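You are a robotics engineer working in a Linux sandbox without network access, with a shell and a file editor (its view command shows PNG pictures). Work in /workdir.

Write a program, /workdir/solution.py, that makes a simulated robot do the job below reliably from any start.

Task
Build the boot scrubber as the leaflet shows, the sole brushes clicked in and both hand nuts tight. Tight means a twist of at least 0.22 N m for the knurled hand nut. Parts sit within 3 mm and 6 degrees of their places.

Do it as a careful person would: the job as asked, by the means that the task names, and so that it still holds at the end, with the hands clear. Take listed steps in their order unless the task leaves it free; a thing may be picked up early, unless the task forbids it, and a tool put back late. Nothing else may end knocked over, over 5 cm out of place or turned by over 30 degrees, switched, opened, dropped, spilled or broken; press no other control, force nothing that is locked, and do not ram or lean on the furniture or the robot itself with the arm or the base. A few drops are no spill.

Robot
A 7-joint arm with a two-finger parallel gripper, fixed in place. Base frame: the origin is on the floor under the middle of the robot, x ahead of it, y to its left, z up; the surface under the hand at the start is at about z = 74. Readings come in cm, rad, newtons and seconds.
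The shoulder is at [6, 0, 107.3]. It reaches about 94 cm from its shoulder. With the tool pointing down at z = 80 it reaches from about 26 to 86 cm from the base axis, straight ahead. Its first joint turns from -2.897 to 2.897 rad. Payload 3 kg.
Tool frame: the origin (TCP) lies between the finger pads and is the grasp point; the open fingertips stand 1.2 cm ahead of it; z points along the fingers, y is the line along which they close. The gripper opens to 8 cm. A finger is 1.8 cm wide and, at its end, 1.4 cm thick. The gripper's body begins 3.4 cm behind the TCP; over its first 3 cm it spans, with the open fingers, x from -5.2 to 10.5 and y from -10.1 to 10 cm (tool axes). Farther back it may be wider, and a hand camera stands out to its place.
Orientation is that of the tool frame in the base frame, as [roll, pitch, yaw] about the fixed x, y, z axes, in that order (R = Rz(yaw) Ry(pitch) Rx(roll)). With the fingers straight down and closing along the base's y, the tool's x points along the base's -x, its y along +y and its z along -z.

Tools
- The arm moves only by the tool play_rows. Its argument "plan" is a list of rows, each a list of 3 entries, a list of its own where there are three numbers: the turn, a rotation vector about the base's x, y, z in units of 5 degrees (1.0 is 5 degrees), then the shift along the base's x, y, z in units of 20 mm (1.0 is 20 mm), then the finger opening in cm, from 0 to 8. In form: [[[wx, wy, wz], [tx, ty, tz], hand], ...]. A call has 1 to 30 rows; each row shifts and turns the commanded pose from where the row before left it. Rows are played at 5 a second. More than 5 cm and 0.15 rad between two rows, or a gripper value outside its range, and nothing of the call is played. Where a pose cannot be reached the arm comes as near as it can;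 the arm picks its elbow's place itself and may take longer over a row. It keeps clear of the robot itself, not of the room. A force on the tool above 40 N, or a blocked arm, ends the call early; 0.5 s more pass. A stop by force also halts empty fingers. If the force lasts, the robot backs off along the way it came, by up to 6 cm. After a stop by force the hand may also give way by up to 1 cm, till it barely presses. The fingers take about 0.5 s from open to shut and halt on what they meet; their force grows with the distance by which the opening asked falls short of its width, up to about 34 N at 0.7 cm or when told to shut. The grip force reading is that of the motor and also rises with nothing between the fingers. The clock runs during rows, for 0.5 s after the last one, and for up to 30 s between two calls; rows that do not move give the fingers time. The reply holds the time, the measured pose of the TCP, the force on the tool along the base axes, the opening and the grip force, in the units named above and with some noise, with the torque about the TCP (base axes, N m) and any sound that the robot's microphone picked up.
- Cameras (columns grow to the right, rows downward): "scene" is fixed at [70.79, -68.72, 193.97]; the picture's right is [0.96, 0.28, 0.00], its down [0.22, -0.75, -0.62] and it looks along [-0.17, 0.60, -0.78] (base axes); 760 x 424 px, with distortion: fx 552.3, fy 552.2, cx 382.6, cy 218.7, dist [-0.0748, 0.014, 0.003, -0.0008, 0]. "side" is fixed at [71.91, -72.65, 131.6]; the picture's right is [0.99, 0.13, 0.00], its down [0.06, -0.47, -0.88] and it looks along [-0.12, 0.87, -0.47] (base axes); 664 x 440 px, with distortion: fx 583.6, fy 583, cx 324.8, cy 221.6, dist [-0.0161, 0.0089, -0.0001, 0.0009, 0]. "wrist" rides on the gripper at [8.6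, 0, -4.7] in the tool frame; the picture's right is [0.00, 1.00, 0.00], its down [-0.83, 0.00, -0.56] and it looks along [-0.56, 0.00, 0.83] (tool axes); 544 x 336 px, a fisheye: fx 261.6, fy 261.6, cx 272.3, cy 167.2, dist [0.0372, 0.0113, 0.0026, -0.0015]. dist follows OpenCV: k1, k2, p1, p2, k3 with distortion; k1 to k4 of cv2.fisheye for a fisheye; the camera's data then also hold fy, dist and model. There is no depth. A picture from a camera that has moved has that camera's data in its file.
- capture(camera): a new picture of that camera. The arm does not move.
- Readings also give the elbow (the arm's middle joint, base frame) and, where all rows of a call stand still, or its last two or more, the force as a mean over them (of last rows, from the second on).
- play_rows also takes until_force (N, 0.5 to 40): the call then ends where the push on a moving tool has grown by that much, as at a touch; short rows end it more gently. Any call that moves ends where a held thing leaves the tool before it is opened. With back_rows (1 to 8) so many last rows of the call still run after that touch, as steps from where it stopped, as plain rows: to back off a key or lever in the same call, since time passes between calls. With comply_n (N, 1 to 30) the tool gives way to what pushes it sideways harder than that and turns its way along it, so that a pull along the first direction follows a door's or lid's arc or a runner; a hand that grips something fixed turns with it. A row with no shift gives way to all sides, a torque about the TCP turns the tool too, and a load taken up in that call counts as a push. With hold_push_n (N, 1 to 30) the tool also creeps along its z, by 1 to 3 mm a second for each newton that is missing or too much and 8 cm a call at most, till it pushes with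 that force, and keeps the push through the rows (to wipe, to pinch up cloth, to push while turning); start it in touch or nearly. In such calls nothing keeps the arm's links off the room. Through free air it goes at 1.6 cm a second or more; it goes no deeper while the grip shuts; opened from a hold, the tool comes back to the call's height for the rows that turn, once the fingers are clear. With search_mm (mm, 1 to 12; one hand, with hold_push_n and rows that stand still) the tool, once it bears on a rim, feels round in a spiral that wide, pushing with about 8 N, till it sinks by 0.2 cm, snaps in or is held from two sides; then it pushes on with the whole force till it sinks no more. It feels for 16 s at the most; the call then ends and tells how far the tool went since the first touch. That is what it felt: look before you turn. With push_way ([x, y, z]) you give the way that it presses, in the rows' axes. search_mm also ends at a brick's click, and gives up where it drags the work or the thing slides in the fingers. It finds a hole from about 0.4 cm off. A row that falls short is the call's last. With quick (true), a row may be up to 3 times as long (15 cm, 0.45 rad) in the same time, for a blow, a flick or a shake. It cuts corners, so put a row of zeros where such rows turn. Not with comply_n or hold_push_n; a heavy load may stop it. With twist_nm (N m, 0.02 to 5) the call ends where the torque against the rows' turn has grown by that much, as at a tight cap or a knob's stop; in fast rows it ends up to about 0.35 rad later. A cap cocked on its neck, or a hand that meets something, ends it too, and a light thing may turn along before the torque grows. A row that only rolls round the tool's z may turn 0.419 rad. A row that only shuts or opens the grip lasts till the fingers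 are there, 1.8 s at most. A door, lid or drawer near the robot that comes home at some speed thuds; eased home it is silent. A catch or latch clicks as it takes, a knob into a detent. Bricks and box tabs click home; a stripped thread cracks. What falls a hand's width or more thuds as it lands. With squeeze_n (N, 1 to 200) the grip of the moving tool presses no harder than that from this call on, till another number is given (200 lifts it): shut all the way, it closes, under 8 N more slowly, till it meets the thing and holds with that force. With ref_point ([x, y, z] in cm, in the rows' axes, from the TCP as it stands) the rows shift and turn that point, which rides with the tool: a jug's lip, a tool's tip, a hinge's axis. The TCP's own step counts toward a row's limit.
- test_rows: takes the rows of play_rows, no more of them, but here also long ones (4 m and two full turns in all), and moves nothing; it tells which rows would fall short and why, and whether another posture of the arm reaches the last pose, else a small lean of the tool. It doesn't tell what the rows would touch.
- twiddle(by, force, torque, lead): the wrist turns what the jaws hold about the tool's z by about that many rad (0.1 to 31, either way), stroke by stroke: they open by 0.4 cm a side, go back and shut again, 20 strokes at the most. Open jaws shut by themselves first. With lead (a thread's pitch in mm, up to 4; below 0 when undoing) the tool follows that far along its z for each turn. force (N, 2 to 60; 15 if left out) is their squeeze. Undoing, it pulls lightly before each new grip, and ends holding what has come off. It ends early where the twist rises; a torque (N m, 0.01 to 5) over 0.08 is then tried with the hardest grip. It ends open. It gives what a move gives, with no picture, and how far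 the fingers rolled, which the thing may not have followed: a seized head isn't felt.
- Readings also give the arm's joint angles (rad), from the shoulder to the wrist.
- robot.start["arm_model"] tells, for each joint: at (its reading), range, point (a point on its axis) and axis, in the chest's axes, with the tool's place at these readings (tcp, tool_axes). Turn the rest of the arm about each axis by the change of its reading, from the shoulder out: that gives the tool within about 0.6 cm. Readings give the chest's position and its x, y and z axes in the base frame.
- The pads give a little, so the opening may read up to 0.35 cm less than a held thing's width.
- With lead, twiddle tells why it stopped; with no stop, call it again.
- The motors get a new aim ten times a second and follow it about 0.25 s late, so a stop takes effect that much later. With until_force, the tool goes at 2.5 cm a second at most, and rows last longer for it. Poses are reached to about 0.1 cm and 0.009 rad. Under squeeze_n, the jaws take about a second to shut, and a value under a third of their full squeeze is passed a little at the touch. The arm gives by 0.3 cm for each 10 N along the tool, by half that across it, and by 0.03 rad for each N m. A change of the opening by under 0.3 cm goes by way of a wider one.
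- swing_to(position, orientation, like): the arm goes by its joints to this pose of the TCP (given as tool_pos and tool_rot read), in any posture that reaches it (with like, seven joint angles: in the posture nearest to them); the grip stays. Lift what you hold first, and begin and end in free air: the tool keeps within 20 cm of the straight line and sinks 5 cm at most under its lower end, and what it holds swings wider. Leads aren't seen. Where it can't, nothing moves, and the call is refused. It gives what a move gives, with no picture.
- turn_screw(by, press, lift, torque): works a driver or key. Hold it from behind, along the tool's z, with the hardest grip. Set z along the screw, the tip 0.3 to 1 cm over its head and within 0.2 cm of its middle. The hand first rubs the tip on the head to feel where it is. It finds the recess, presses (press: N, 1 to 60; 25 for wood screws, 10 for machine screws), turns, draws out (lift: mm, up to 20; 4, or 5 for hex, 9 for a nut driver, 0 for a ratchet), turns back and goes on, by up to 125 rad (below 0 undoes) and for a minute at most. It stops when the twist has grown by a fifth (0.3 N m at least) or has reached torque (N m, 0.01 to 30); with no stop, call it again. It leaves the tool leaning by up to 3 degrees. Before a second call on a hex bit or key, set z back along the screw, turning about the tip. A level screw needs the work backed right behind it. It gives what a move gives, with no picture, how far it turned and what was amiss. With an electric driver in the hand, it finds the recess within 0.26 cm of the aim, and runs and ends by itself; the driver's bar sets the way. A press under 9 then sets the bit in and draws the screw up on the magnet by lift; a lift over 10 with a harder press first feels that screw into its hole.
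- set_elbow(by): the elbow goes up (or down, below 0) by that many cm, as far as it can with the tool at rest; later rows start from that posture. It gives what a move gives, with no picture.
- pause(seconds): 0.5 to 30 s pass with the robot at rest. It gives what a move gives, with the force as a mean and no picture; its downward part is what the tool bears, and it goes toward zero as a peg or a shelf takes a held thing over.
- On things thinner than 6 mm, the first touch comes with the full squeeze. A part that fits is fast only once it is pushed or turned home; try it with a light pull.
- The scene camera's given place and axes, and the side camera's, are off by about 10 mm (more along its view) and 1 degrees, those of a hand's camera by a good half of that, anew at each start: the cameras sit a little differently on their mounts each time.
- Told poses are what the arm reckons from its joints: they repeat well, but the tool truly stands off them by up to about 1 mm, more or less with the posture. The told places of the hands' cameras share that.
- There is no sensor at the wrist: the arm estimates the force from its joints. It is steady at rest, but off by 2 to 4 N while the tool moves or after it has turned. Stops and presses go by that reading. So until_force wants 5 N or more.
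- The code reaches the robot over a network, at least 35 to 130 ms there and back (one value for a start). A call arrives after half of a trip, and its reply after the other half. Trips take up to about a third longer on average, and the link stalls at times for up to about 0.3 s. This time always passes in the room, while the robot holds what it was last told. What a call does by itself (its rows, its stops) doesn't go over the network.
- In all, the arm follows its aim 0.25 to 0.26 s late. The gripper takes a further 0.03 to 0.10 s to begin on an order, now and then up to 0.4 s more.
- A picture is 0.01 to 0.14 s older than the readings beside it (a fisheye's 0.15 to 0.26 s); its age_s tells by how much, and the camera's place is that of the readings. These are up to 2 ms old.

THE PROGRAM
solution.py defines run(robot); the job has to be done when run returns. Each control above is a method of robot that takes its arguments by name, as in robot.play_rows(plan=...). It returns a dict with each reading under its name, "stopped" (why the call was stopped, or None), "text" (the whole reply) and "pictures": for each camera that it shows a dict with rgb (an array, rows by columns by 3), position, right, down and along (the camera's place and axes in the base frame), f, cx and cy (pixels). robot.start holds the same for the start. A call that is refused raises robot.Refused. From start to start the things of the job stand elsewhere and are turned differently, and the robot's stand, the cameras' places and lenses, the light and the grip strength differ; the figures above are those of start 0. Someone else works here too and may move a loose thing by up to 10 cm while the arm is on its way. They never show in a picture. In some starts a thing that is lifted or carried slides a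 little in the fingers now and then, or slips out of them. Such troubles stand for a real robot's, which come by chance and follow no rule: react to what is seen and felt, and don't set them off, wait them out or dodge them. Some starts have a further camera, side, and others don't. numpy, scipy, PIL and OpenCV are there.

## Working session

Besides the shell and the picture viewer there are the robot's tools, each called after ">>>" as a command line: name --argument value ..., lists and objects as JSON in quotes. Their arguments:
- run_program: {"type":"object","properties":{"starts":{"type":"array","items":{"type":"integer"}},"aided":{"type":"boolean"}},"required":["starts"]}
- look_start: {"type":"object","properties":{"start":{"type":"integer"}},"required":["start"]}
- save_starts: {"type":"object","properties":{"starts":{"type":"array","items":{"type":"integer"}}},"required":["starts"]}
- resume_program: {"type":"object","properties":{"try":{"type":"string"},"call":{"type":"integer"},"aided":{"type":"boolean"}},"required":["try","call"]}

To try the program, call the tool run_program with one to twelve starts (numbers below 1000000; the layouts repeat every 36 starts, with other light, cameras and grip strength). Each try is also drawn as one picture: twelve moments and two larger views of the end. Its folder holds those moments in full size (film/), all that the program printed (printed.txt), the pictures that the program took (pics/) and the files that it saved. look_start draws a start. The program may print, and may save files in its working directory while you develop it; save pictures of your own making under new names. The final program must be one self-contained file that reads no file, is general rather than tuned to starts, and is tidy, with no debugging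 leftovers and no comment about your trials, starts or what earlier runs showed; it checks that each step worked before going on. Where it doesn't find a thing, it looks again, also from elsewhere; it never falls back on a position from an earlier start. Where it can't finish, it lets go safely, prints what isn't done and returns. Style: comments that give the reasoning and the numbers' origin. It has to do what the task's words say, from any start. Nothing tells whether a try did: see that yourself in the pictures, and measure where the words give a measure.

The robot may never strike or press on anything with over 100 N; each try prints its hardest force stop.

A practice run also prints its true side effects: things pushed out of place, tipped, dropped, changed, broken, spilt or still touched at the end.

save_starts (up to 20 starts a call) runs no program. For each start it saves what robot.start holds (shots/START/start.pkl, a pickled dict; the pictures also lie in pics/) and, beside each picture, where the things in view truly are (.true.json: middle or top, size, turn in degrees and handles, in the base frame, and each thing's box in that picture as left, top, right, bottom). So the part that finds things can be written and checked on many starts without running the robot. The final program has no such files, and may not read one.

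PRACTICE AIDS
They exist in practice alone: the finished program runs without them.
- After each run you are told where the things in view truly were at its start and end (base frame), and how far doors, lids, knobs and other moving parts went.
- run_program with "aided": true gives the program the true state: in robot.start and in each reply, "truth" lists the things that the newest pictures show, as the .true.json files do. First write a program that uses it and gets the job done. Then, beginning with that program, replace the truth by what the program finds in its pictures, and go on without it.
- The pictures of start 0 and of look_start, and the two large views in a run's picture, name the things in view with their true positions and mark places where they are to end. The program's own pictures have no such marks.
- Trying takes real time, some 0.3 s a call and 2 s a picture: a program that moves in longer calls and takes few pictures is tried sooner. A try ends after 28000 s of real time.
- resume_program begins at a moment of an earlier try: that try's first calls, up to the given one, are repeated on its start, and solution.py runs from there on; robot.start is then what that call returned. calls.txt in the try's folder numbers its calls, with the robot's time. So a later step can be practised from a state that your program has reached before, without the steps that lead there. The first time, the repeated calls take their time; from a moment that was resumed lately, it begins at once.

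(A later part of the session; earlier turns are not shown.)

```bash
cd /workdir; ls; ls runs | tail -30; wc -l src/*; cat dev/build.sh; cat src/00_head.py src/05_dev.py
```

```text
dev
pics
runs
shots
solution.py
src
start0
view
015_start1
015_start12
015_start15
015_start23
015_start27
015_start3
015_start36
015_start9
016_start1
016_start12
016_start15
016_start3
016_start45
016_start47
016_start61
016_start9
017_start47
018_start1
018_start10
018_start11
018_start12
018_start15
018_start25
018_start33
018_start47
018_start59
018_start61
019_start11
019_start15
019_start25
  136 src/00_head.py
    4 src/05_dev.py
  125 src/10_view.py
  322 src/20_shapes.py
  115 src/30_fit.py
  116 src/40_find.py
  179 src/50_arm.py
  191 src/60_bench.py
  614 src/70_job.py
 1802 total
cd /workdir; cat src/[0-9]*.py > dev/main.py; cat dev/main.py "$@" > solution.py
"""Builds the boot scrubber as its leaflet shows.

The leaflet's steps: (1) the plate, (2) four sole brushes into their pockets, (3) a spacer sleeve
on each post, (4-6) a red, a blue and a yellow bristle ring on each post, (7) the hand nuts,
collar down, (8) the mud bar into its slots.

All measuring is done by fitting the edges of simple models to the wrist camera's pictures. The
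camera's mount is first calibrated on the plate. Each part is measured where it lies, again in
the fingers together with the plate, and is checked in its place before the next is fetched.

Lengths are in cm, angles in degrees, forces in N unless said otherwise. The kit's sizes were
measured in close pictures of the wrist camera; the hand's are from the robot's description.
"""
import itertools
from collections import namedtuple
from functools import cached_property

import cv2
import numpy as np
from scipy.ndimage import gaussian_filter1d, grey_opening, maximum_filter
from scipy.optimize import least_squares
from scipy.spatial.transform import Rotation

X, Y, Z = np.eye(3)
BENCH_Z = 74.0
SHOULDER = np.array([6.0, 0.0, 107.3])
DOWN = np.diag([-1.0, 1.0, -1.0])  # the tool's axes with the fingers straight down

# The plate's frame: origin under its middle, x along the bench, y from the mud bar to the back.
PLATE_TOP = 0.8
POCKET_YS = (11.0, 5.33, -0.33, -6.0)
POSTS = ((-8.8, 2.5), (8.8, 2.5))
POST_TOP = 11.4
POST_SHOULDER = 9.5   # here the 1.2 cm post narrows, by a cone, to its 0.8 cm thread
SLOT_Y = -11.5
SLOT_TOP = 3.0


class Failed(Exception):
    """A step did not work; the text says what was seen or felt."""


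class Regrip(Failed):
    """The part is safe in the fingers, but can't be fitted as it is held."""


class Dropped(Failed):
    """The part has left the fingers."""


class GiveUp(Exception):
    """Trying again would not help."""


# ---------------------------------------------------------------------------------------------
# Geometry
# ---------------------------------------------------------------------------------------------

def first(entry):
    return entry[0]


def unit(v):
    return v / np.maximum(np.linalg.norm(v, axis=-1, keepdims=True), 1e-9)


def turn(vector):
    """The rotation matrix of a rotation vector given in degrees."""
    return Rotation.from_rotvec(vector, degrees=True).as_matrix()


def turn_vector(matrix):
    return Rotation.from_matrix(matrix).as_rotvec(degrees=True)


def angle_between(a, b):
    return np.degrees(np.arccos(np.clip(a @ b, -1, 1)))


def swing(a, b):
    """The shortest rotation vector that takes the direction a to b."""
    axis = np.cross(a, b)
    return unit(axis if axis.any() else X) * angle_between(a, b)


def heading(v):
    return np.degrees(np.arctan2(v[1], v[0]))


def grid(*axes):
    return np.stack(np.meshgrid(*axes, indexing='ij'), -1).reshape(-1, len(axes)).astype(float)


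def span(low, high, step):
    """Evenly spaced numbers from low to high, both included, at most step apart."""
    return np.linspace(low, high, int(np.ceil((high - low) / step - 1e-9)) + 1)


class Pose:
    """A rigid motion: pose(points) moves points, a @ b chains two of them."""

    def __init__(self, p=(0, 0, 0), R=np.eye(3)):
        self.p, self.R = np.array(p, float), R

    def __call__(self, points):
        return np.asarray(points, float) @ self.R.T + self.p

    def __matmul__(self, other):
        return Pose(self(other.p), self.R @ other.R)

    @property
    def inv(self):
        return Pose(-self.p @ self.R, self.R.T)

    @property
    def axis(self):
        return self.R[:, 2]

    def shifted(self, by):
        return Pose(self.p + by, self.R)

    def nudged(self, six):
        """Shifted by six[:3] and turned by six[3:], both in its own axes."""
        return self @ Pose(six[:3], turn(six[3:6]))

    def gap(self, other):
        """How far, and by what angle, another pose is from this one."""
        return (np.linalg.norm(other.p - self.p),
                np.linalg.norm(turn_vector(other.R @ self.R.T)))


def about(point, vector):
    """The motion that turns things about a point by a rotation vector."""
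    return Pose(point, turn(vector)) @ Pose(-point)


NOTES = []
def note(*a): NOTES.append(a)
```

```bash
cd /workdir; cat src/70_job.py | head -520
```

```text
# ---------------------------------------------------------------------------------------------
# The job
# ---------------------------------------------------------------------------------------------

# Views as (x, y in the plate's frame, distance, yaw, pitch). Every spot of the bench is in two or
# three of them; those of the plate are turned far apart for the calibration.
OVERVIEW = (0, 9, 40, 0, 14)
SURVEY = [(0, 0, 32, 150, 22), (0, 0, 32, 80, 10), (-33, -6, 28, 50, 22), (-33, 16, 28, 20, 22),
          (4, 18, 28, 0, 15), (4, -12, 26, 0, 25), (0, 0, 32, -80, 10), (33, -6, 28, -50, 22),
          (30, 19, 29, -30, 15)]
FRINGE = [(44, 20, 30, 10, 10), (44, -12, 28, -10, 15), (18, -16, 26, -40, 25), (-18, -16, 26, 40, 25),
          (-46, -12, 28, 10, 15), (-46, 20, 30, -10, 10), (-16, 22, 30, -20, 10), (18, 22, 30, 20, 10)]
WHOLE_BENCH = (-62, -28), (54, 44)
MOST_LEAN = 76    # of the tool; only a toppled part needs so much
HOVER = 6.0       # the last look before a grip is taken from this far back along the fingers
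PLAY = 1.6        # the fingers open this much wider than the part that they come down on
RELEASE = 0.6     # and this much to let go, which still fits between two seated brushes
SLIDE = 2.8       # a part may hang this much lower than it was gripped and still be held
SHOVE = 6.0       # a part that is hemmed in is pushed this far
THREAD_LEAD = 0.125  # M8
TIGHT = 0.22      # N m, as the task says
LOOSE = 0.13      # N m: a nut that still runs free shows less
SURELY = 0.1      # N m: three times the noise of a measured twist


def approach(tool):
    """The poses of a pick: back along the fingers, at the grip, and lifted."""
    return [tool.shifted(-HOVER * tool.axis), tool, tool.shifted(5 * Z)]


class Job:
    def __init__(self, robot):
        self.robot, self.arm = robot, Arm(robot)
        self.bench = self.seat = self.held = self.picked_at = None
        self.strokes_due = 0
        self.tried = []    # the tool poses that this step has made for, so as not to repeat a failure
        self.doubted = []  # the places where a close look did not bear out what was seen from afar

    # --- Getting about

    def route(self, goal, *onward):
        """The lowest way to the goal that leaves 2 cm to everything, or None."""
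        start, obstacles = self.arm.tool, self.bench.obstacles()
        opening = max(self.arm.opening, self.arm.hand)

        def free(poses, gap):
            return all(reach_margin(pose) > -0.5 and self.bench.room(pose, opening, obstacles, self.held) > gap
                       for pose in path(poses, 2.5))

        over_plate = Pose(self.bench.plate.p, turn(Z * heading(self.bench.plate.R[:, 1])) @ DOWN)
        for via, height in itertools.product(([], [over_plate]), (8, 12, 16, 20, 24, 29, 34)):
            high = [pose.shifted(max(BENCH_Z + height - pose.p[2], 0) * Z) for pose in [start, *via, goal]]
            if (free(high, 2.0) and free([start, high[0]], 0.1) and free([high[-1], goal], 0.1)
                    and self.arm.can_follow([*high, goal, *onward])):
                return high + [goal]
        return None

    def go_to_any(self, goals):
        """Goes to the first of the poses that can be got to, and returns its index."""
        if self.arm.contorted():
            self.untwist()
        for index, poses in enumerate(goals[:12]):
            way = self.route(*poses)
            self.tried += poses[1:2]
            if way:
                self.arm.move(way, rest=2)
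                return index
        raise Failed('there is no way for the hand to get there')

    def wear(self, tool):
        """A cost that grows each time that this step comes back to the same pose."""
        times = sum(np.linalg.norm(tool.p - other.p) < 1 and tool.gap(other)[1] < 8 for other in self.tried)
        return 2.0 * max(times - 1, 0)

    def untwist(self):
        """Sets the arm's posture right. A swing strays from the straight line, so it is done high up."""
        arm, towards = self.arm, turn(Z * heading(self.arm.tool.p - SHOULDER))
        goal = Pose(SHOULDER + towards @ (46, 0, 6), towards @ DOWN)
        arm.play(path([arm.aim] + (self.route(goal) or [Pose((*arm.aim.p[:2], goal.p[2]), arm.aim.R)])))
        arm.aim = arm.tool
        if arm.tool.p[2] > goal.p[2] - 6:
            try:
                arm.untwist(goal)
            except self.robot.Refused as why:
                print(f'The arm stays as it is: {why}')

    def rise(self, by):
        self.arm.move([self.arm.tool.shifted(max(by, 0) * Z)], step=1.5)

    # --- Looking

    def view_of(self, x, y, distance, yaw, pitch):
        plate = self.bench.plate
        goals = [looking_at(plate((x, y, 0)), distance + back, heading(plate.R[:, 1]) + yaw, pitch + more)
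                 for back in (0, 8) for more in (0, -8, 8, -16, 16, -24, 24)]
        self.go_to_any([[goal] for goal in goals if reach_margin(goal) > 1])
        return self.arm.look()

    def views_of(self, places):
        views = []
        for place in places:
            self.arm.hand = 8.0  # open fingers hide the least
            try:
                views.append(self.view_of(*place))
            except Failed as why:
                print(f'A view is left out: {why}.')
        return views

    def glimpses(self):
        """Pictures in which to seek the plate: the fixed cameras', then the hand's from high up."""
        pictures = self.robot.start['pictures']
        yield from (pictures[name] for name in ('scene', 'side') if name in pictures)
        for direction in (0, 45, -45):
            towards = turn(Z * direction)
            self.arm.move([Pose(SHOULDER + towards @ (42, 0, 5), towards @ turn(20 * Y) @ DOWN)], rest=2)
            yield from (self.robot.capture(camera=name)['pictures'][name] for name in ('wrist', 'scene'))

    def survey(self):
        """Finds the plate, the camera's mount, the leaflet and the loose parts."""
        self.rise(max(BENCH_Z + 30 - self.arm.tool.p[2], 0))  # above the leaflet's top
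        for picture in self.glimpses():
            view = View(picture, Camera())
            balance(view.camera, view.rgb, 1.0)  # the room is mostly grey
            plate = spot_plate(view)
            if plate:
                break
        else:
            raise Failed('the plate is nowhere to be seen')
        self.bench = Bench(plate)
        view = self.view_of(*OVERVIEW)
        flanks = plate(grid((-30, -26, -22, 22, 26, 30), span(-8, 8, 2), [0]))
        balance(view.camera, view.at('rgb', flanks), BOARD_COLOUR)
        self.bench = Bench(spot_plate(view) or plate)
        self.bench.leaflet = spot_leaflet([view], self.bench.plate)
        views = [view] + self.views_of(SURVEY)
        self.bench = bench = Bench(calibrate(views, view.camera, self.bench.plate))
        bench.board = refine(views, BOARD, bench.board, np.array([3, 3, 0.01, 0.02, 0.02, 3]), (12, 6, 3))[0]
        bench.leaflet = spot_leaflet(views, bench.plate)
        note('survey', bench.plate, bench.board, bench.leaflet, view.camera.mount, view.camera.gains)
        self.look_everywhere(views)
        bench.first_views, bench.first_parts = views, list(bench.loose)

    def look_everywhere(self, views):
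        """Takes stock of the whole bench, and goes closer to whatever is in doubt."""
        self.bench.take_stock(views, *WHOLE_BENCH, doubt=0.25)
        for part in list(self.bench.loose):
            if part.merit < part.shape.sure and part in self.bench.loose:
                self.look_around(part.pose.p)

    def look_around(self, point):
        """Takes stock anew as far round a point as a part may have been moved, and a little more."""
        x, y, _ = self.bench.plate.inv(point)
        yaw = heading(point - SHOULDER) - heading(self.bench.plate.R[:, 1])
        views = self.views_of([(x, y, 28, yaw + side, pitch) for side, pitch in ((-60, 10), (0, 24), (60, 10))])
        if views:
            self.bench.take_stock(views, (x - 17, y - 17), (x + 17, y + 17), doubt=0.15)

    def track_plate(self, view):
        """The plate is loose, so it is measured again in each picture by which a part is put on it."""
        plate, share = refine([view], PLATE, self.bench.plate, (0.3, 0.3, 0.02, 0.01, 0.01, 1), (8, 4, 2))
        elsewhere = contrast([view], PLATE, plate, grid(span(-10, 10, 1), span(-10, 10, 1), [0])).max()
        note('plate', share, self.bench.plate.inv @ plate, elsewhere - contrast([view], PLATE, plate)[0])
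        if share > 0.25 and elsewhere < contrast([view], PLATE, plate)[0] + 0.15:
            self.bench.plate = plate
            return
        view = self.view_of(*OVERVIEW)
        plate = spot_plate(view) or plate
        plate.p[2] = self.bench.plate.p[2]
        self.bench.plate = refine([view], PLATE, plate, (2, 2, 0.02, 0.01, 0.01, 5), (14, 7, 3, 2))[0]
        raise Failed('the plate was not where it had been')

    # --- Picking up and putting down

    def grips_on(self, part):
        """The grips that have room and are in reach, as (cost, tool, grip), the best first."""
        shape, obstacles, options = part.shape, self.bench.obstacles(without=part), []
        poses, skin, serves = shape.alike(part.pose), part.pose(shape.skin), {}
        for grip, pose in itertools.product(sorted(shape.grips, key=lambda grip: grip.cost), poses):
            if options and grip.cost > min(options, key=first)[0] + 1.5 / len(options):
                break
            tool = pose @ grip.pose
            lean = angle_between(tool.axis, -Z)
            if lean > MOST_LEAN or abs(tool.R[2, 1]) > 0.55:  # rolled so far, the palm is on the ground
                continue
            if not grip.final:
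                tool = self.bench.off_the_ground(tool, grip.width + PLAY)
                tips = tool(grid((-0.9, 0.9), (-grip.width / 2, grip.width / 2), [1.2]))[:, 2].reshape(2, 2)
                if tips.min(0).max() > skin[:, 2].max() - 0.25:  # a finger would pass over it
                    continue
            way = [tool.shifted(by) for by in (0 * Z, -3 * tool.axis, -HOVER * tool.axis, 3 * Z, 8 * Z, 14 * Z)]
            if self.bench.room(tool, grip.width + PLAY, obstacles) < 0.2 or box_distance(tool.inv(skin), HAND_BOXES) < 0:
                continue
            reach = min(map(reach_margin, way))
            room = reach > 0.1 and min(self.bench.room(step, grip.width + PLAY, obstacles) for step in way)
            if room > 0.2:
                if grip.final and grip.pose not in serves:
                    serves[grip.pose] = any(self.seatings(Held(shape, grip.pose.inv, grip.width), obstacles))
                cost = (grip.cost + 3 * (not serves.get(grip.pose, True)) + 3 * ramp(room, 1.2, 0.2)
                        + ramp(reach, 1.5, 0) + lean / 100 + abs(wrist_roll(tool) - self.arm.rolled) / 400
                        + self.wear(tool))
                options.append((cost, tool, grip._replace(pose=pose.inv @ tool)))
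        return sorted(options, key=first)

    def look_closely(self, part):
        """Measures the part again from just above, or finds that it has been moved."""
        view, shape, middle = self.arm.look(), part.shape, part.pose(part.shape.middle)
        merit, pose = fit_level([view], shape, [part.pose])
        note('close', shape, merit, part.pose, pose)
        if merit < LEAST_MERIT or pose.gap(part.pose)[0] > (0.5 if merit < shape.sure else 0.9):
            if any(np.linalg.norm(middle - place) < 0.5 for place in self.doubted):
                return part  # it has since been seen there again, from three sides
            self.doubted.append(middle)
            self.bench.loose.remove(part)
            raise Failed('it is not where it was seen')
        views, starts = [view] + part.views, [pose]
        if shape is NUT:  # from afar its two sides look much the same
            starts.append(pose @ about(shape.middle, 180 * X))
        tilt = 0.3 + min(angle_between(axis, Z) for axis in [*pose.R.T, *-pose.R.T]) / 5
        shift = 0.1 + 0.4 * ramp(-view.pose.axis[2], 0.7, 0.4)  # a flat view tells the distance badly
        merit, pose = best_fit(views, shape, starts, (shift, shift, tilt / 20, tilt, tilt, 2), (4, 2), Pose(pose.p))
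        self.bench.loose.remove(part)
        self.bench.loose.append(Part(merit, shape, pose, views))
        return self.bench.loose[-1]

    def choose(self, shape):
        """Goes above the part that is best taken next, looking for it first if need be."""
        bench = self.bench
        for places in (None, SURVEY, FRINGE):
            if places:
                self.look_everywhere(self.views_of(places))
            elif bench.missing(shape):
                continue
            # One that has fallen on the plate may be in the way, so it goes first.
            options = [(cost - 30 * PLATE.covers(bench.plate, part.pose.p, -2), tool, grip, part)
                       for part in bench.stock(shape) for cost, tool, grip in self.grips_on(part)]
            if options:
                options.sort(key=first)
                self.arm.hand = float(min(options[0][2].width + PLAY, 8))
                return options[self.go_to_any([approach(option[1]) for option in options])][3]
            for part in bench.stock(shape):
                self.shove(part)
        raise GiveUp(f'the fingers cannot get at a {shape.name}' if bench.stock(shape)
                     else f'a {shape.name} is nowhere to be seen')

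    def shove(self, part):
        """Pushes a part that the fingers can't get round to where it has more room, if there is a way."""
        arm, bench, options = self.arm, self.bench, []
        obstacles, skin, middle = bench.obstacles(without=part), part.pose(part.shape.skin), part.pose(part.shape.middle)
        for way, quarter, pitch in itertools.product(SPOKES, range(4), (0, 25)):
            tool = Pose(middle, turn(Z * (heading(way) + 90 * quarter)) @ turn(Y * pitch) @ DOWN)
            while box_distance(tool.inv(skin), finger_boxes(0)) < 0.5:
                tool = tool.shifted(-0.25 * way)
            tool = bench.off_the_ground(tool, 0)
            steps = [tool.shifted(by) for by in (0 * Z, 5 * Z, 2 * way, 4 * way, SHOVE * way)]
            if all(reach_margin(step) > 0.5 and bench.room(step, 0, obstacles) > 0.2 for step in steps):
                moved = skin + SHOVE * way
                if (bench.ground(moved) - moved[:, 2]).max() < 0.3:  # no step up on its way
                    gaps = [np.linalg.norm(obstacles[:, None] - skin[::3] - by * way, axis=2).min() for by in (1, 3, SHOVE)]
                    cost = ramp(np.array(gaps), 4, 0).sum() + PLATE.covers(bench.plate, moved, 3).mean()
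                    options.append((cost + pitch / 50 + self.wear(tool), tool, way))
        if options:
            options.sort(key=first)
            arm.hand = 0.1
            index = self.go_to_any([[tool.shifted(5 * Z), tool, tool.shifted(SHOVE * way)] for _, tool, way in options])
            note('shove', part.shape, part.pose, *options[index])
            if not arm.feel(-5 * Z, 8):
                arm.feel(SHOVE * options[index][2], 8)
            raise Failed('it had to be pushed clear')

    def fetch(self, shape):
        arm, part = self.arm, self.choose(shape)
        self.picked_at = part.pose.p
        if angle_between(arm.tool.axis, -Z) < 55:  # the models tell how things look from above
            part = self.look_closely(part)
        options = sorted(self.grips_on(part), key=lambda option: option[0] + option[1].gap(arm.tool)[1] / 10)
        if not options:
            raise Failed('the fingers cannot get at it')
        index = 0
        if options[0][1].gap(arm.tool)[1] > 12:
            index = self.go_to_any([approach(tool) for _, tool, _ in options])
        cost, tool, grip = options[index]
        note('grip', shape, cost, part.pose, tool)
        arm.hand = float(grip.width + PLAY)
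        arm.move([tool.shifted(-4 * tool.axis)], step=1.5, rest=0)
        stopped = arm.feel(4 * tool.axis, 8)
        if arm.tool.gap(tool)[0] > 0.4:
            raise Failed(f'the fingers did not get down beside it ({stopped})')
        arm.fingers(0)
        # Bristles are narrower than their block; a part that is taken askew is wider at first.
        if not -min(0.8, grip.width / 2) < arm.opening - grip.width < (0.45 if grip.final else 1.3):
            raise Failed(f'the fingers closed to {arm.opening:.1f} cm')
        self.bench.loose.remove(part)
        in_hand = Pose(grip.pose.p, grip.squared).inv.shifted(arm.tool.inv(tool.p) * [1, 0, 1])
        self.held = Held(shape, in_hand, grip.width)
        self.rise(5)
        if not grip.final:
            raise Regrip('it could not be gripped as its place needs')
        if shape is BAR and (abs(part.pose.axis[2]) < 0.999 or PLATE.covers(self.bench.plate, part.pose.p)):
            raise Regrip('it did not stand level, and cannot be measured in the fingers')

    def free_spots(self, radius):
        """Spots of the board with room around them, where the arm reaches well, the best first."""
        bench = self.bench
        spots = bench.board(grid(span(-33, 33, 2), span(-9, 9, 2), [BOARD.height]))
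        spots = spots[~PLATE.covers(bench.plate, spots, radius + 2)]
        gaps = np.linalg.norm(spots[:, None, :2] - bench.obstacles()[::3, :2], axis=2).min(1) - radius
        awkward = np.maximum(abs(np.linalg.norm((spots - SHOULDER)[:, :2], axis=1) - 52) - 10, 0) / 5
        costs = (4 * ramp(gaps, 4, 0) + ramp(gaps, 10, 4) + awkward
                 + np.linalg.norm(spots - self.arm.tool.p, axis=1) / 50)
        chosen = []
        for spot in spots[np.argsort(costs)]:
            if len(chosen) < 6 and all(np.linalg.norm(spot - other) > 3 for other in chosen):
                chosen.append(spot)
        return chosen

    def with_next_grip(self, shape, options):
        """Ranks ways to put a part down anew, adding what it would cost to take it up from there."""
        ranked = []
        for cost, tool, pose in options[:40]:
            grips = self.grips_on(Part(0.0, shape, pose, []))
            ranked.append((cost + (grips[0][0] if grips else 30), tool, pose))
            if grips and grips[0][2].final and grips[0][0] < 4 and len(ranked) > 3:
                break
        return sorted(ranked, key=first) + options[len(ranked):]

    def put_down(self):
        """Stands the part on a free spot, as near to upright as the hand can turn it."""
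        arm, bench, (shape, in_hand, width) = self.arm, self.bench, self.held
        obstacles, spots, options = bench.obstacles(), self.free_spots(shape.high[0]), []
        for rank, rest in enumerate(shape.rests):
            if len(options) > 12 or angle_between(rest @ in_hand.inv.axis, -Z) > MOST_LEAN:
                continue
            for (order, spot), spin in itertools.product(enumerate(spots), range(0, 360, 20)):
                pose = bench.resting(shape, Pose(spot, turn(Z * spin) @ rest) @ Pose(-shape.middle))
                tool = pose @ in_hand.inv
                way = [tool.shifted(by) for by in (0 * Z, 4 * Z, 9 * Z, -3 * tool.axis)]
                if all(bench.room(step, width + PLAY, obstacles, self.held) > 0.2 and reach_margin(step) > 1
                       for step in way):
                    options.append((rank + order / 5 + tool.gap(arm.tool)[1] / 200 + self.wear(tool), tool, pose))
        options = self.with_next_grip(shape, sorted(options, key=first))
        _, tool, pose = options[self.go_to_any([[tool.shifted(3 * Z), tool] for _, tool, _ in options])]
        note('down', shape, pose, tool)
        arm.feel(-3.5 * Z, 5, step=0.3)
        self.let_go(0.3)  # between the pads it settles without falling over
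        arm.fingers(arm.hand + PLAY - 0.3)
        bench.loose.append(Part(0.0, shape, pose, []))
        self.picked_at = pose.p
        arm.move([arm.tool.shifted(0.3 * Z - 4 * tool.axis)], step=1.0)
        self.look_around(pose(shape.middle))

    def let_go(self, wider):
        self.arm.fingers(max(self.arm.opening, self.held.width) + wider)
        self.held = None

    # --- Putting parts in their places

    def stop_height(self, tool, held, obstacles):
        """How far above the pose the hand has to stop, as when the post's top nears the palm."""
        for rise in np.arange(10, -0.1, -0.25):
            if self.bench.room(tool.shifted(rise * Z), held.width + RELEASE, obstacles) < 0.15:
                return rise + 0.25
        return 0.0

    def seatings(self, held, obstacles):
        """The ways to bring a part, held like this, to its seat, as (cost, tool, seat as turned, stop)."""
        tip = POST_TOP - self.seat.p[2]
        # A part that is 1.5 cm down its post may be let go there; the others have to go all the way.
        highest = max(tip - 1.5 if isinstance(held.shape, Round) else 0, 0.6)
        for turned in held.shape.alike(self.seat):
            tool = self.bench.plate @ turned @ held.pose.inv
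            if min(reach_margin(tool), reach_margin(tool.shifted((tip + 4.5) * Z))) > 1:
                stop = self.stop_height(tool, held, obstacles)
                if stop < highest:
                    yield abs(wrist_roll(tool) - self.arm.rolled) / 200 + stop + self.wear(tool), tool, turned, stop

    def carry_over(self):
        """Brings the part over its seat and measures both there.

        Returns the tool pose that seats it, and how far above that the hand has to stop.
        """
        arm, bench = self.arm, self.bench
        options = sorted(self.seatings(self.held, bench.obstacles()), key=first)
        if not options:
            raise Regrip('the hand would have no room at its place')
        above = (POST_TOP + 4.5 - self.seat.p[2]) * Z
        index = self.go_to_any([[tool.shifted(above), tool] for _, tool, *_ in options])
        turned, stop = options[index][2:]
        view = arm.look()
        self.track_plate(view)
        return bench.plate @ turned @ self.measure_held(view).inv, stop

    def measure_held(self, view):
        """The part's pose in the hand. One picture tells little of its height; touch will show that."""
        shape, in_hand, _ = self.held
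        if shape is BAR:  # the pads place it better than its mirror faces can be seen
            return in_hand
        expected = view.tool @ in_hand
        merit, pose = fit_held(view, shape, expected)
        note('held', shape, merit, in_hand, view.tool.inv @ pose)
        if merit < 0.35:
            better, turned = fit_slid(view, shape, expected)
            if better > merit + 0.15:
                self.held = self.held._replace(pose=view.tool.inv @ turned)
                raise Regrip('it has turned in the fingers')
        return view.tool.inv @ expected.shifted((pose.p - expected.p) * [1, 1, 0] * (merit > 0.25))

    def lower(self, tool, rim, inside, end, force=7):
        """Lowers the part into or onto its seat, down to `end`.

        The heights count from the seating pose. Off its mark, the part would stop at `rim`; it has
        entered once it is below `inside`.
        """
        arm, start = self.arm, tool.shifted((rim + SLIDE) * Z)
        arm.move([Pose((*tool.p[:2], max(arm.tool.p[2] - 2, start.p[2])), tool.R), start], 2.0)
        arm.settle(start)
        stopped = arm.feel((end - rim - SLIDE) * Z, force, step=0.4)
        note('lower', end, bool(stopped), arm.tool.p - tool.p, arm.force)

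        def entered():
            return arm.tool.p[2] - tool.p[2] < inside or self.clicked()

        if not entered():
            arm.search(0.5)
            note('search', arm.tool.p - tool.p, arm.force)
        if not entered():
            raise Regrip('it did not find its way in')

    def place(self, shape, seat):
        tool, stop = self.carry_over()
        tip = POST_TOP - seat.p[2]
        if shape is BRUSH:
            self.lower(tool, 0.9, max(stop, 0.25) + 0.3, max(stop, 0.25))
        elif shape is BAR:  # with one end on a slot's wall it stops 0.8 high
            self.lower(tool, SLOT_TOP - PLATE_TOP, 0.5, -0.4, 9)
        elif shape is NUT:
            self.lower(tool, tip, tip - 0.4, tip - 0.8, 9)
            self.strokes_due = 8  # 0.7 cm of thread are left: five and a half turns
        else:
            self.lower(tool, tip, tip - 0.9, stop + 0.25)
        self.let_go(RELEASE if shape is BRUSH else PLAY)

    def clicked(self):
        """Whether one more brush has been heard to snap in than is on the list of those fitted."""
        return self.arm.clicks > len(self.bench.fitted)

    def click_in(self, seat):
        """Presses the brush home with the shut fingertips.

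        Pressing it in while it is held would do, but opening the loaded fingers can spring it out.
        """
        arm = self.arm
        upright = turn(swing(arm.tool.axis, -Z)) @ arm.tool.R
        top = Pose((self.bench.plate @ seat)((0, 0, BRUSH.height + 1.2)), upright)
        self.rise(4)
        arm.hand = 1.0
        for along in (0, 2.5, -2.5):
            spot = top.shifted(along * self.bench.plate.R[:, 0])
            arm.move([spot.shifted(1.2 * Z)], rest=2)
            arm.feel(-1.8 * Z, 14, step=0.25)
            note('press', arm.clicks, arm.tool.p - spot.p, arm.force)
            arm.move([spot.shifted(1.2 * Z)], step=0.6, rest=0)
            if self.clicked():
                return
        raise Failed('it did not click in')

    def screw_down(self, seat):
        """Runs the nut down its thread and tightens it."""
        # At this height the pads cover the knurled head all the way down.
        centre, excess = (self.bench.plate @ seat)((0, 0, 2.2)), 0.0
        for _ in range(14):
            while self.strokes_due:
                centre = self.stroke(centre)
                self.strokes_due -= 1
            twist = self.tighten(centre)
            # A weak grip slips not far above the mark, so that it takes several readings to be sure.
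            excess += max(twist - TIGHT, 0)
            if excess > SURELY:
                return
            self.strokes_due = int(twist < LOOSE)
        raise GiveUp('a hand nut does not get tight')

    def grip_nut(self, centre, squeeze):
        """Grips the nut with the wrist wound back. Returns the place to which it has drawn the hand."""
        arm = self.arm
        if arm.roll(centre, ROLL_RANGE[0] + 20 - arm.rolled):
            raise Failed('the open fingers met something as they turned')
        arm.fingers(0, squeeze)
        if abs(arm.opening - NUT.width) > 0.45:
            raise Failed('it is not on its post')
        return np.array([*arm.tool.p[:2], centre[2]])

    def stroke(self, centre):
        """Three quarters of a turn with a grip so light that it slips once the nut is down.

        The nut centres the hand along the fingers' closing line, which at the end lies across
        that of the start. Following it keeps side loads off the loose plate. Returns the centre.
        """
        arm = self.arm
        arm.roll(self.grip_nut(centre, 14), 270, THREAD_LEAD)
        force, before = arm.force, centre
        centre = np.array([*arm.tool.p[:2], centre[2]])
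        arm.fingers(NUT.width + PLAY)
        note('stroke', centre - before, force - arm.force)
        return centre

    def tighten(self, centre):
        """Turns the nut on in small steps with the full grip. Returns the twist that it withstood.

        The torque reading drifts as the wrist rolls, so the twist is taken as the drop in that
        reading when the fingers let go, with the wrist at rest.
        """
        arm = self.arm
        place = self.grip_nut(centre, 200)
        loaded = least = arm.twist(2)
        for _ in range(16):
            arm.roll(place, 4)
            loaded = arm.twist(4 if arm.torque[2] - least > TIGHT + SURELY else 1)
            least = min(least, loaded)
            if loaded - least > TIGHT + 2 * SURELY:
                break
```

```bash
cd /workdir; sed -n '520,$p' src/70_job.py; cat dev/tail_tumble.py; cat dev/tail_log.py
```

```text
                break
        arm.fingers(NUT.width + PLAY)
        twist = loaded - arm.twist(4)
        note('tighten', loaded - least, twist)
        return twist

    def sits(self, shape, seat):
        """Draws the hand back and looks whether the part is in its place, if need be from more sides.

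        A part on a post can only be there or not. The bar could stick halfway, so its height is
        always measured, which takes several views.
        """
        pose = self.bench.plate @ seat
        self.rise(max(3, self.bench.plate.p[2] + POST_TOP + 4 - self.arm.tool.p[2]))
        for angles in [[], [(0, 10)], [(-50, 5), (0, 42), (50, 5)]][2 * (shape is BAR):]:
            views = self.views_of([(*seat.p[:2], 28, *pair) for pair in angles]) or [self.arm.look()]
            leeway, within = ((0.2, 0.2, 0.5, 0, 3, 1), 0.5) if shape is BAR else ((0.1, 0.1, 0.5, 0, 0, 0), 0.9)
            merit, seen = best_fit(views, shape, [pose], leeway, (6, 4, 2))
            note('check', shape, pose, merit, seen.p - pose.p, seen.gap(pose)[1])
            if merit > shape.seated and seen.gap(pose)[0] < within and seen.gap(pose)[1] < 3.5:
                return True
        return False

    def fit(self, shape, seat):
        """Carries out one step of the leaflet, starting over from wherever a trouble leaves things."""
        self.seat, self.tried, self.doubted, trouble = seat, [], [], None
        for _ in range(24):  # to right a toppled part takes three rounds, and it may fall again
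            try:
                if not (trouble and self.recover(trouble, shape, seat)):
                    if not self.held:
                        self.fetch(shape)
                    self.place(shape, seat)
                if shape is NUT:
                    self.screw_down(seat)
                if shape is BRUSH:
                    self.click_in(seat)
                elif not self.sits(shape, seat):
                    raise Failed('it is not to be seen in its place')
                self.bench.fitted.append((shape, seat))
                return
            except Failed as why:
                print(f'Trouble with a {shape.name}: {why}.')
                note('trouble', shape, str(why))
                trouble = why
        raise GiveUp(f'a {shape.name} could not be fitted')

    def free_hand(self, trouble=None):
        """Lifts the hand above the posts, with the part if it still has it."""
        arm = self.arm
        if isinstance(trouble, Dropped) or self.held and arm.opening < self.held.width / 3:
            self.held = None
        if not self.held and arm.hand < arm.opening:
            arm.fingers(arm.opening + RELEASE)
        self.rise(self.bench.plate.p[2] + POST_TOP + 5 - arm.tool.p[2])

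    def recover(self, trouble, shape, seat):
        """Finds out how things are after a trouble. Returns whether the part is in its place."""
        bench, place = self.bench, self.arm.tool.p
        self.free_hand(trouble)
        if self.held:
            if isinstance(trouble, Regrip):
                self.put_down()
            return False
        if bench.missing(shape) and PLATE.covers(bench.plate, place, 12):
            if self.clicked() if shape is BRUSH else self.sits(shape, seat):
                return True
        if isinstance(trouble, Dropped):  # the hand goes on for a bit before it notices
            back = (self.picked_at - place) * [1, 1, 0]
            place = place + unit(back) * min(np.linalg.norm(back), 8)
        self.look_around(place)
        return False

    def withdraw(self):
        """Puts down what is held and takes the hand clear of the work."""
        if self.bench:
            self.free_hand()
        if self.held:
            self.put_down()
        self.rise(BENCH_Z + 26 - self.arm.tool.p[2])


def run(robot):
    job, left = Job(robot), list(STEPS)
    try:
        job.survey()
        while left:
            job.fit(*left[0])
            del left[0]
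        print('The boot scrubber is built.')
    except (Failed, GiveUp, robot.Refused) as why:
        print(f'Stopped: {why}. Not fitted: {", ".join(shape.name for shape, _ in left)}.')
    try:
        job.withdraw()
    except (Failed, robot.Refused) as why:
        print(f'The hand could not be taken away: {why}.')


# ---- dev: tumble the first part of each kind, to practise the recovery
_fetch, _done = Job.fetch, set()
TUMBLE = [BRUSH, SLEEVE, NUT, BAR, RINGS[1]]
def _tumbling(job, shape):
    _fetch(job, shape)
    if shape in _done or shape not in TUMBLE: return
    _done.add(shape); arm, bench = job.arm, job.bench
    rng = np.random.default_rng(int(abs(bench.plate.p[1]) * 3) + len(_done))
    obstacles = bench.obstacles(); goals = []
    want = turn(X * 55) if shape is BRUSH else turn(X * 25) if shape is BAR else turn(Y * (95 if shape is NUT else 80))
    for spot in job.free_spots(7)[:3]:
        for spin in rng.permutation(range(0, 360, 30)):
            tool = Pose(spot, turn(Z * spin) @ want @ job.held.pose.inv.R)
            for h in np.arange(2, 12, .5):
                if bench.room(tool.shifted(h * Z), 8, obstacles) > .4 and (tool.shifted(h * Z) @ job.held.pose)(shape.skin)[:, 2].min() > spot[2] + .2:
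                    if reach_margin(tool.shifted(h * Z)) > 2: goals.append([tool.shifted(h * Z)])
                    break
    try: job.go_to_any(goals)
    except Dropped: raise
    except Failed: print('no tumble', shape.name); return
    arm.fingers(8); job.held = None; job.picked_at = arm.tool.p
    raise Dropped('TUMBLED')
Job.fetch = _tumbling


# ---- dev logging
import pickle as _pk, traceback as _tb, time as _time
class _Log:
    def __init__(s, r):
        s.r = r; s.start = r.start; s.Refused = r.Refused; s.log = [('start', {}, s.slim(r.start))]
    def slim(s, d):
        d = dict(d); d['pictures'] = {k: {a: b for a, b in p.items() if a != 'rgb'} for k, p in d.get('pictures', {}).items()}
        return d
    def __getattr__(s, n):
        def f(**k):
            d = getattr(s.r, n)(**k); s.log.append((n, k, s.slim(d))); return d
        return f
_run = run
def _plain(x):
    if isinstance(x, Pose): return {'p': x.p, 'R': x.R}
    if isinstance(x, Shape): return x.name
    if isinstance(x, View): return None
    if isinstance(x, (list, tuple)): return [_plain(y) for y in x]
    return x
def note(*a): NOTES.append((len(_R.log), _plain(a)))
def run(robot):
    global _R
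    _R = r = _Log(robot); t = _time.time(); c = _time.process_time()
    try: _run(r)
    except Exception: print(_tb.format_exc())
    _pk.dump(r.log, open('log.pkl', 'wb')); _pk.dump(NOTES, open('notes.pkl', 'wb')); print('real', round(_time.time() - t), 'cpu', round(_time.process_time() - c))
```

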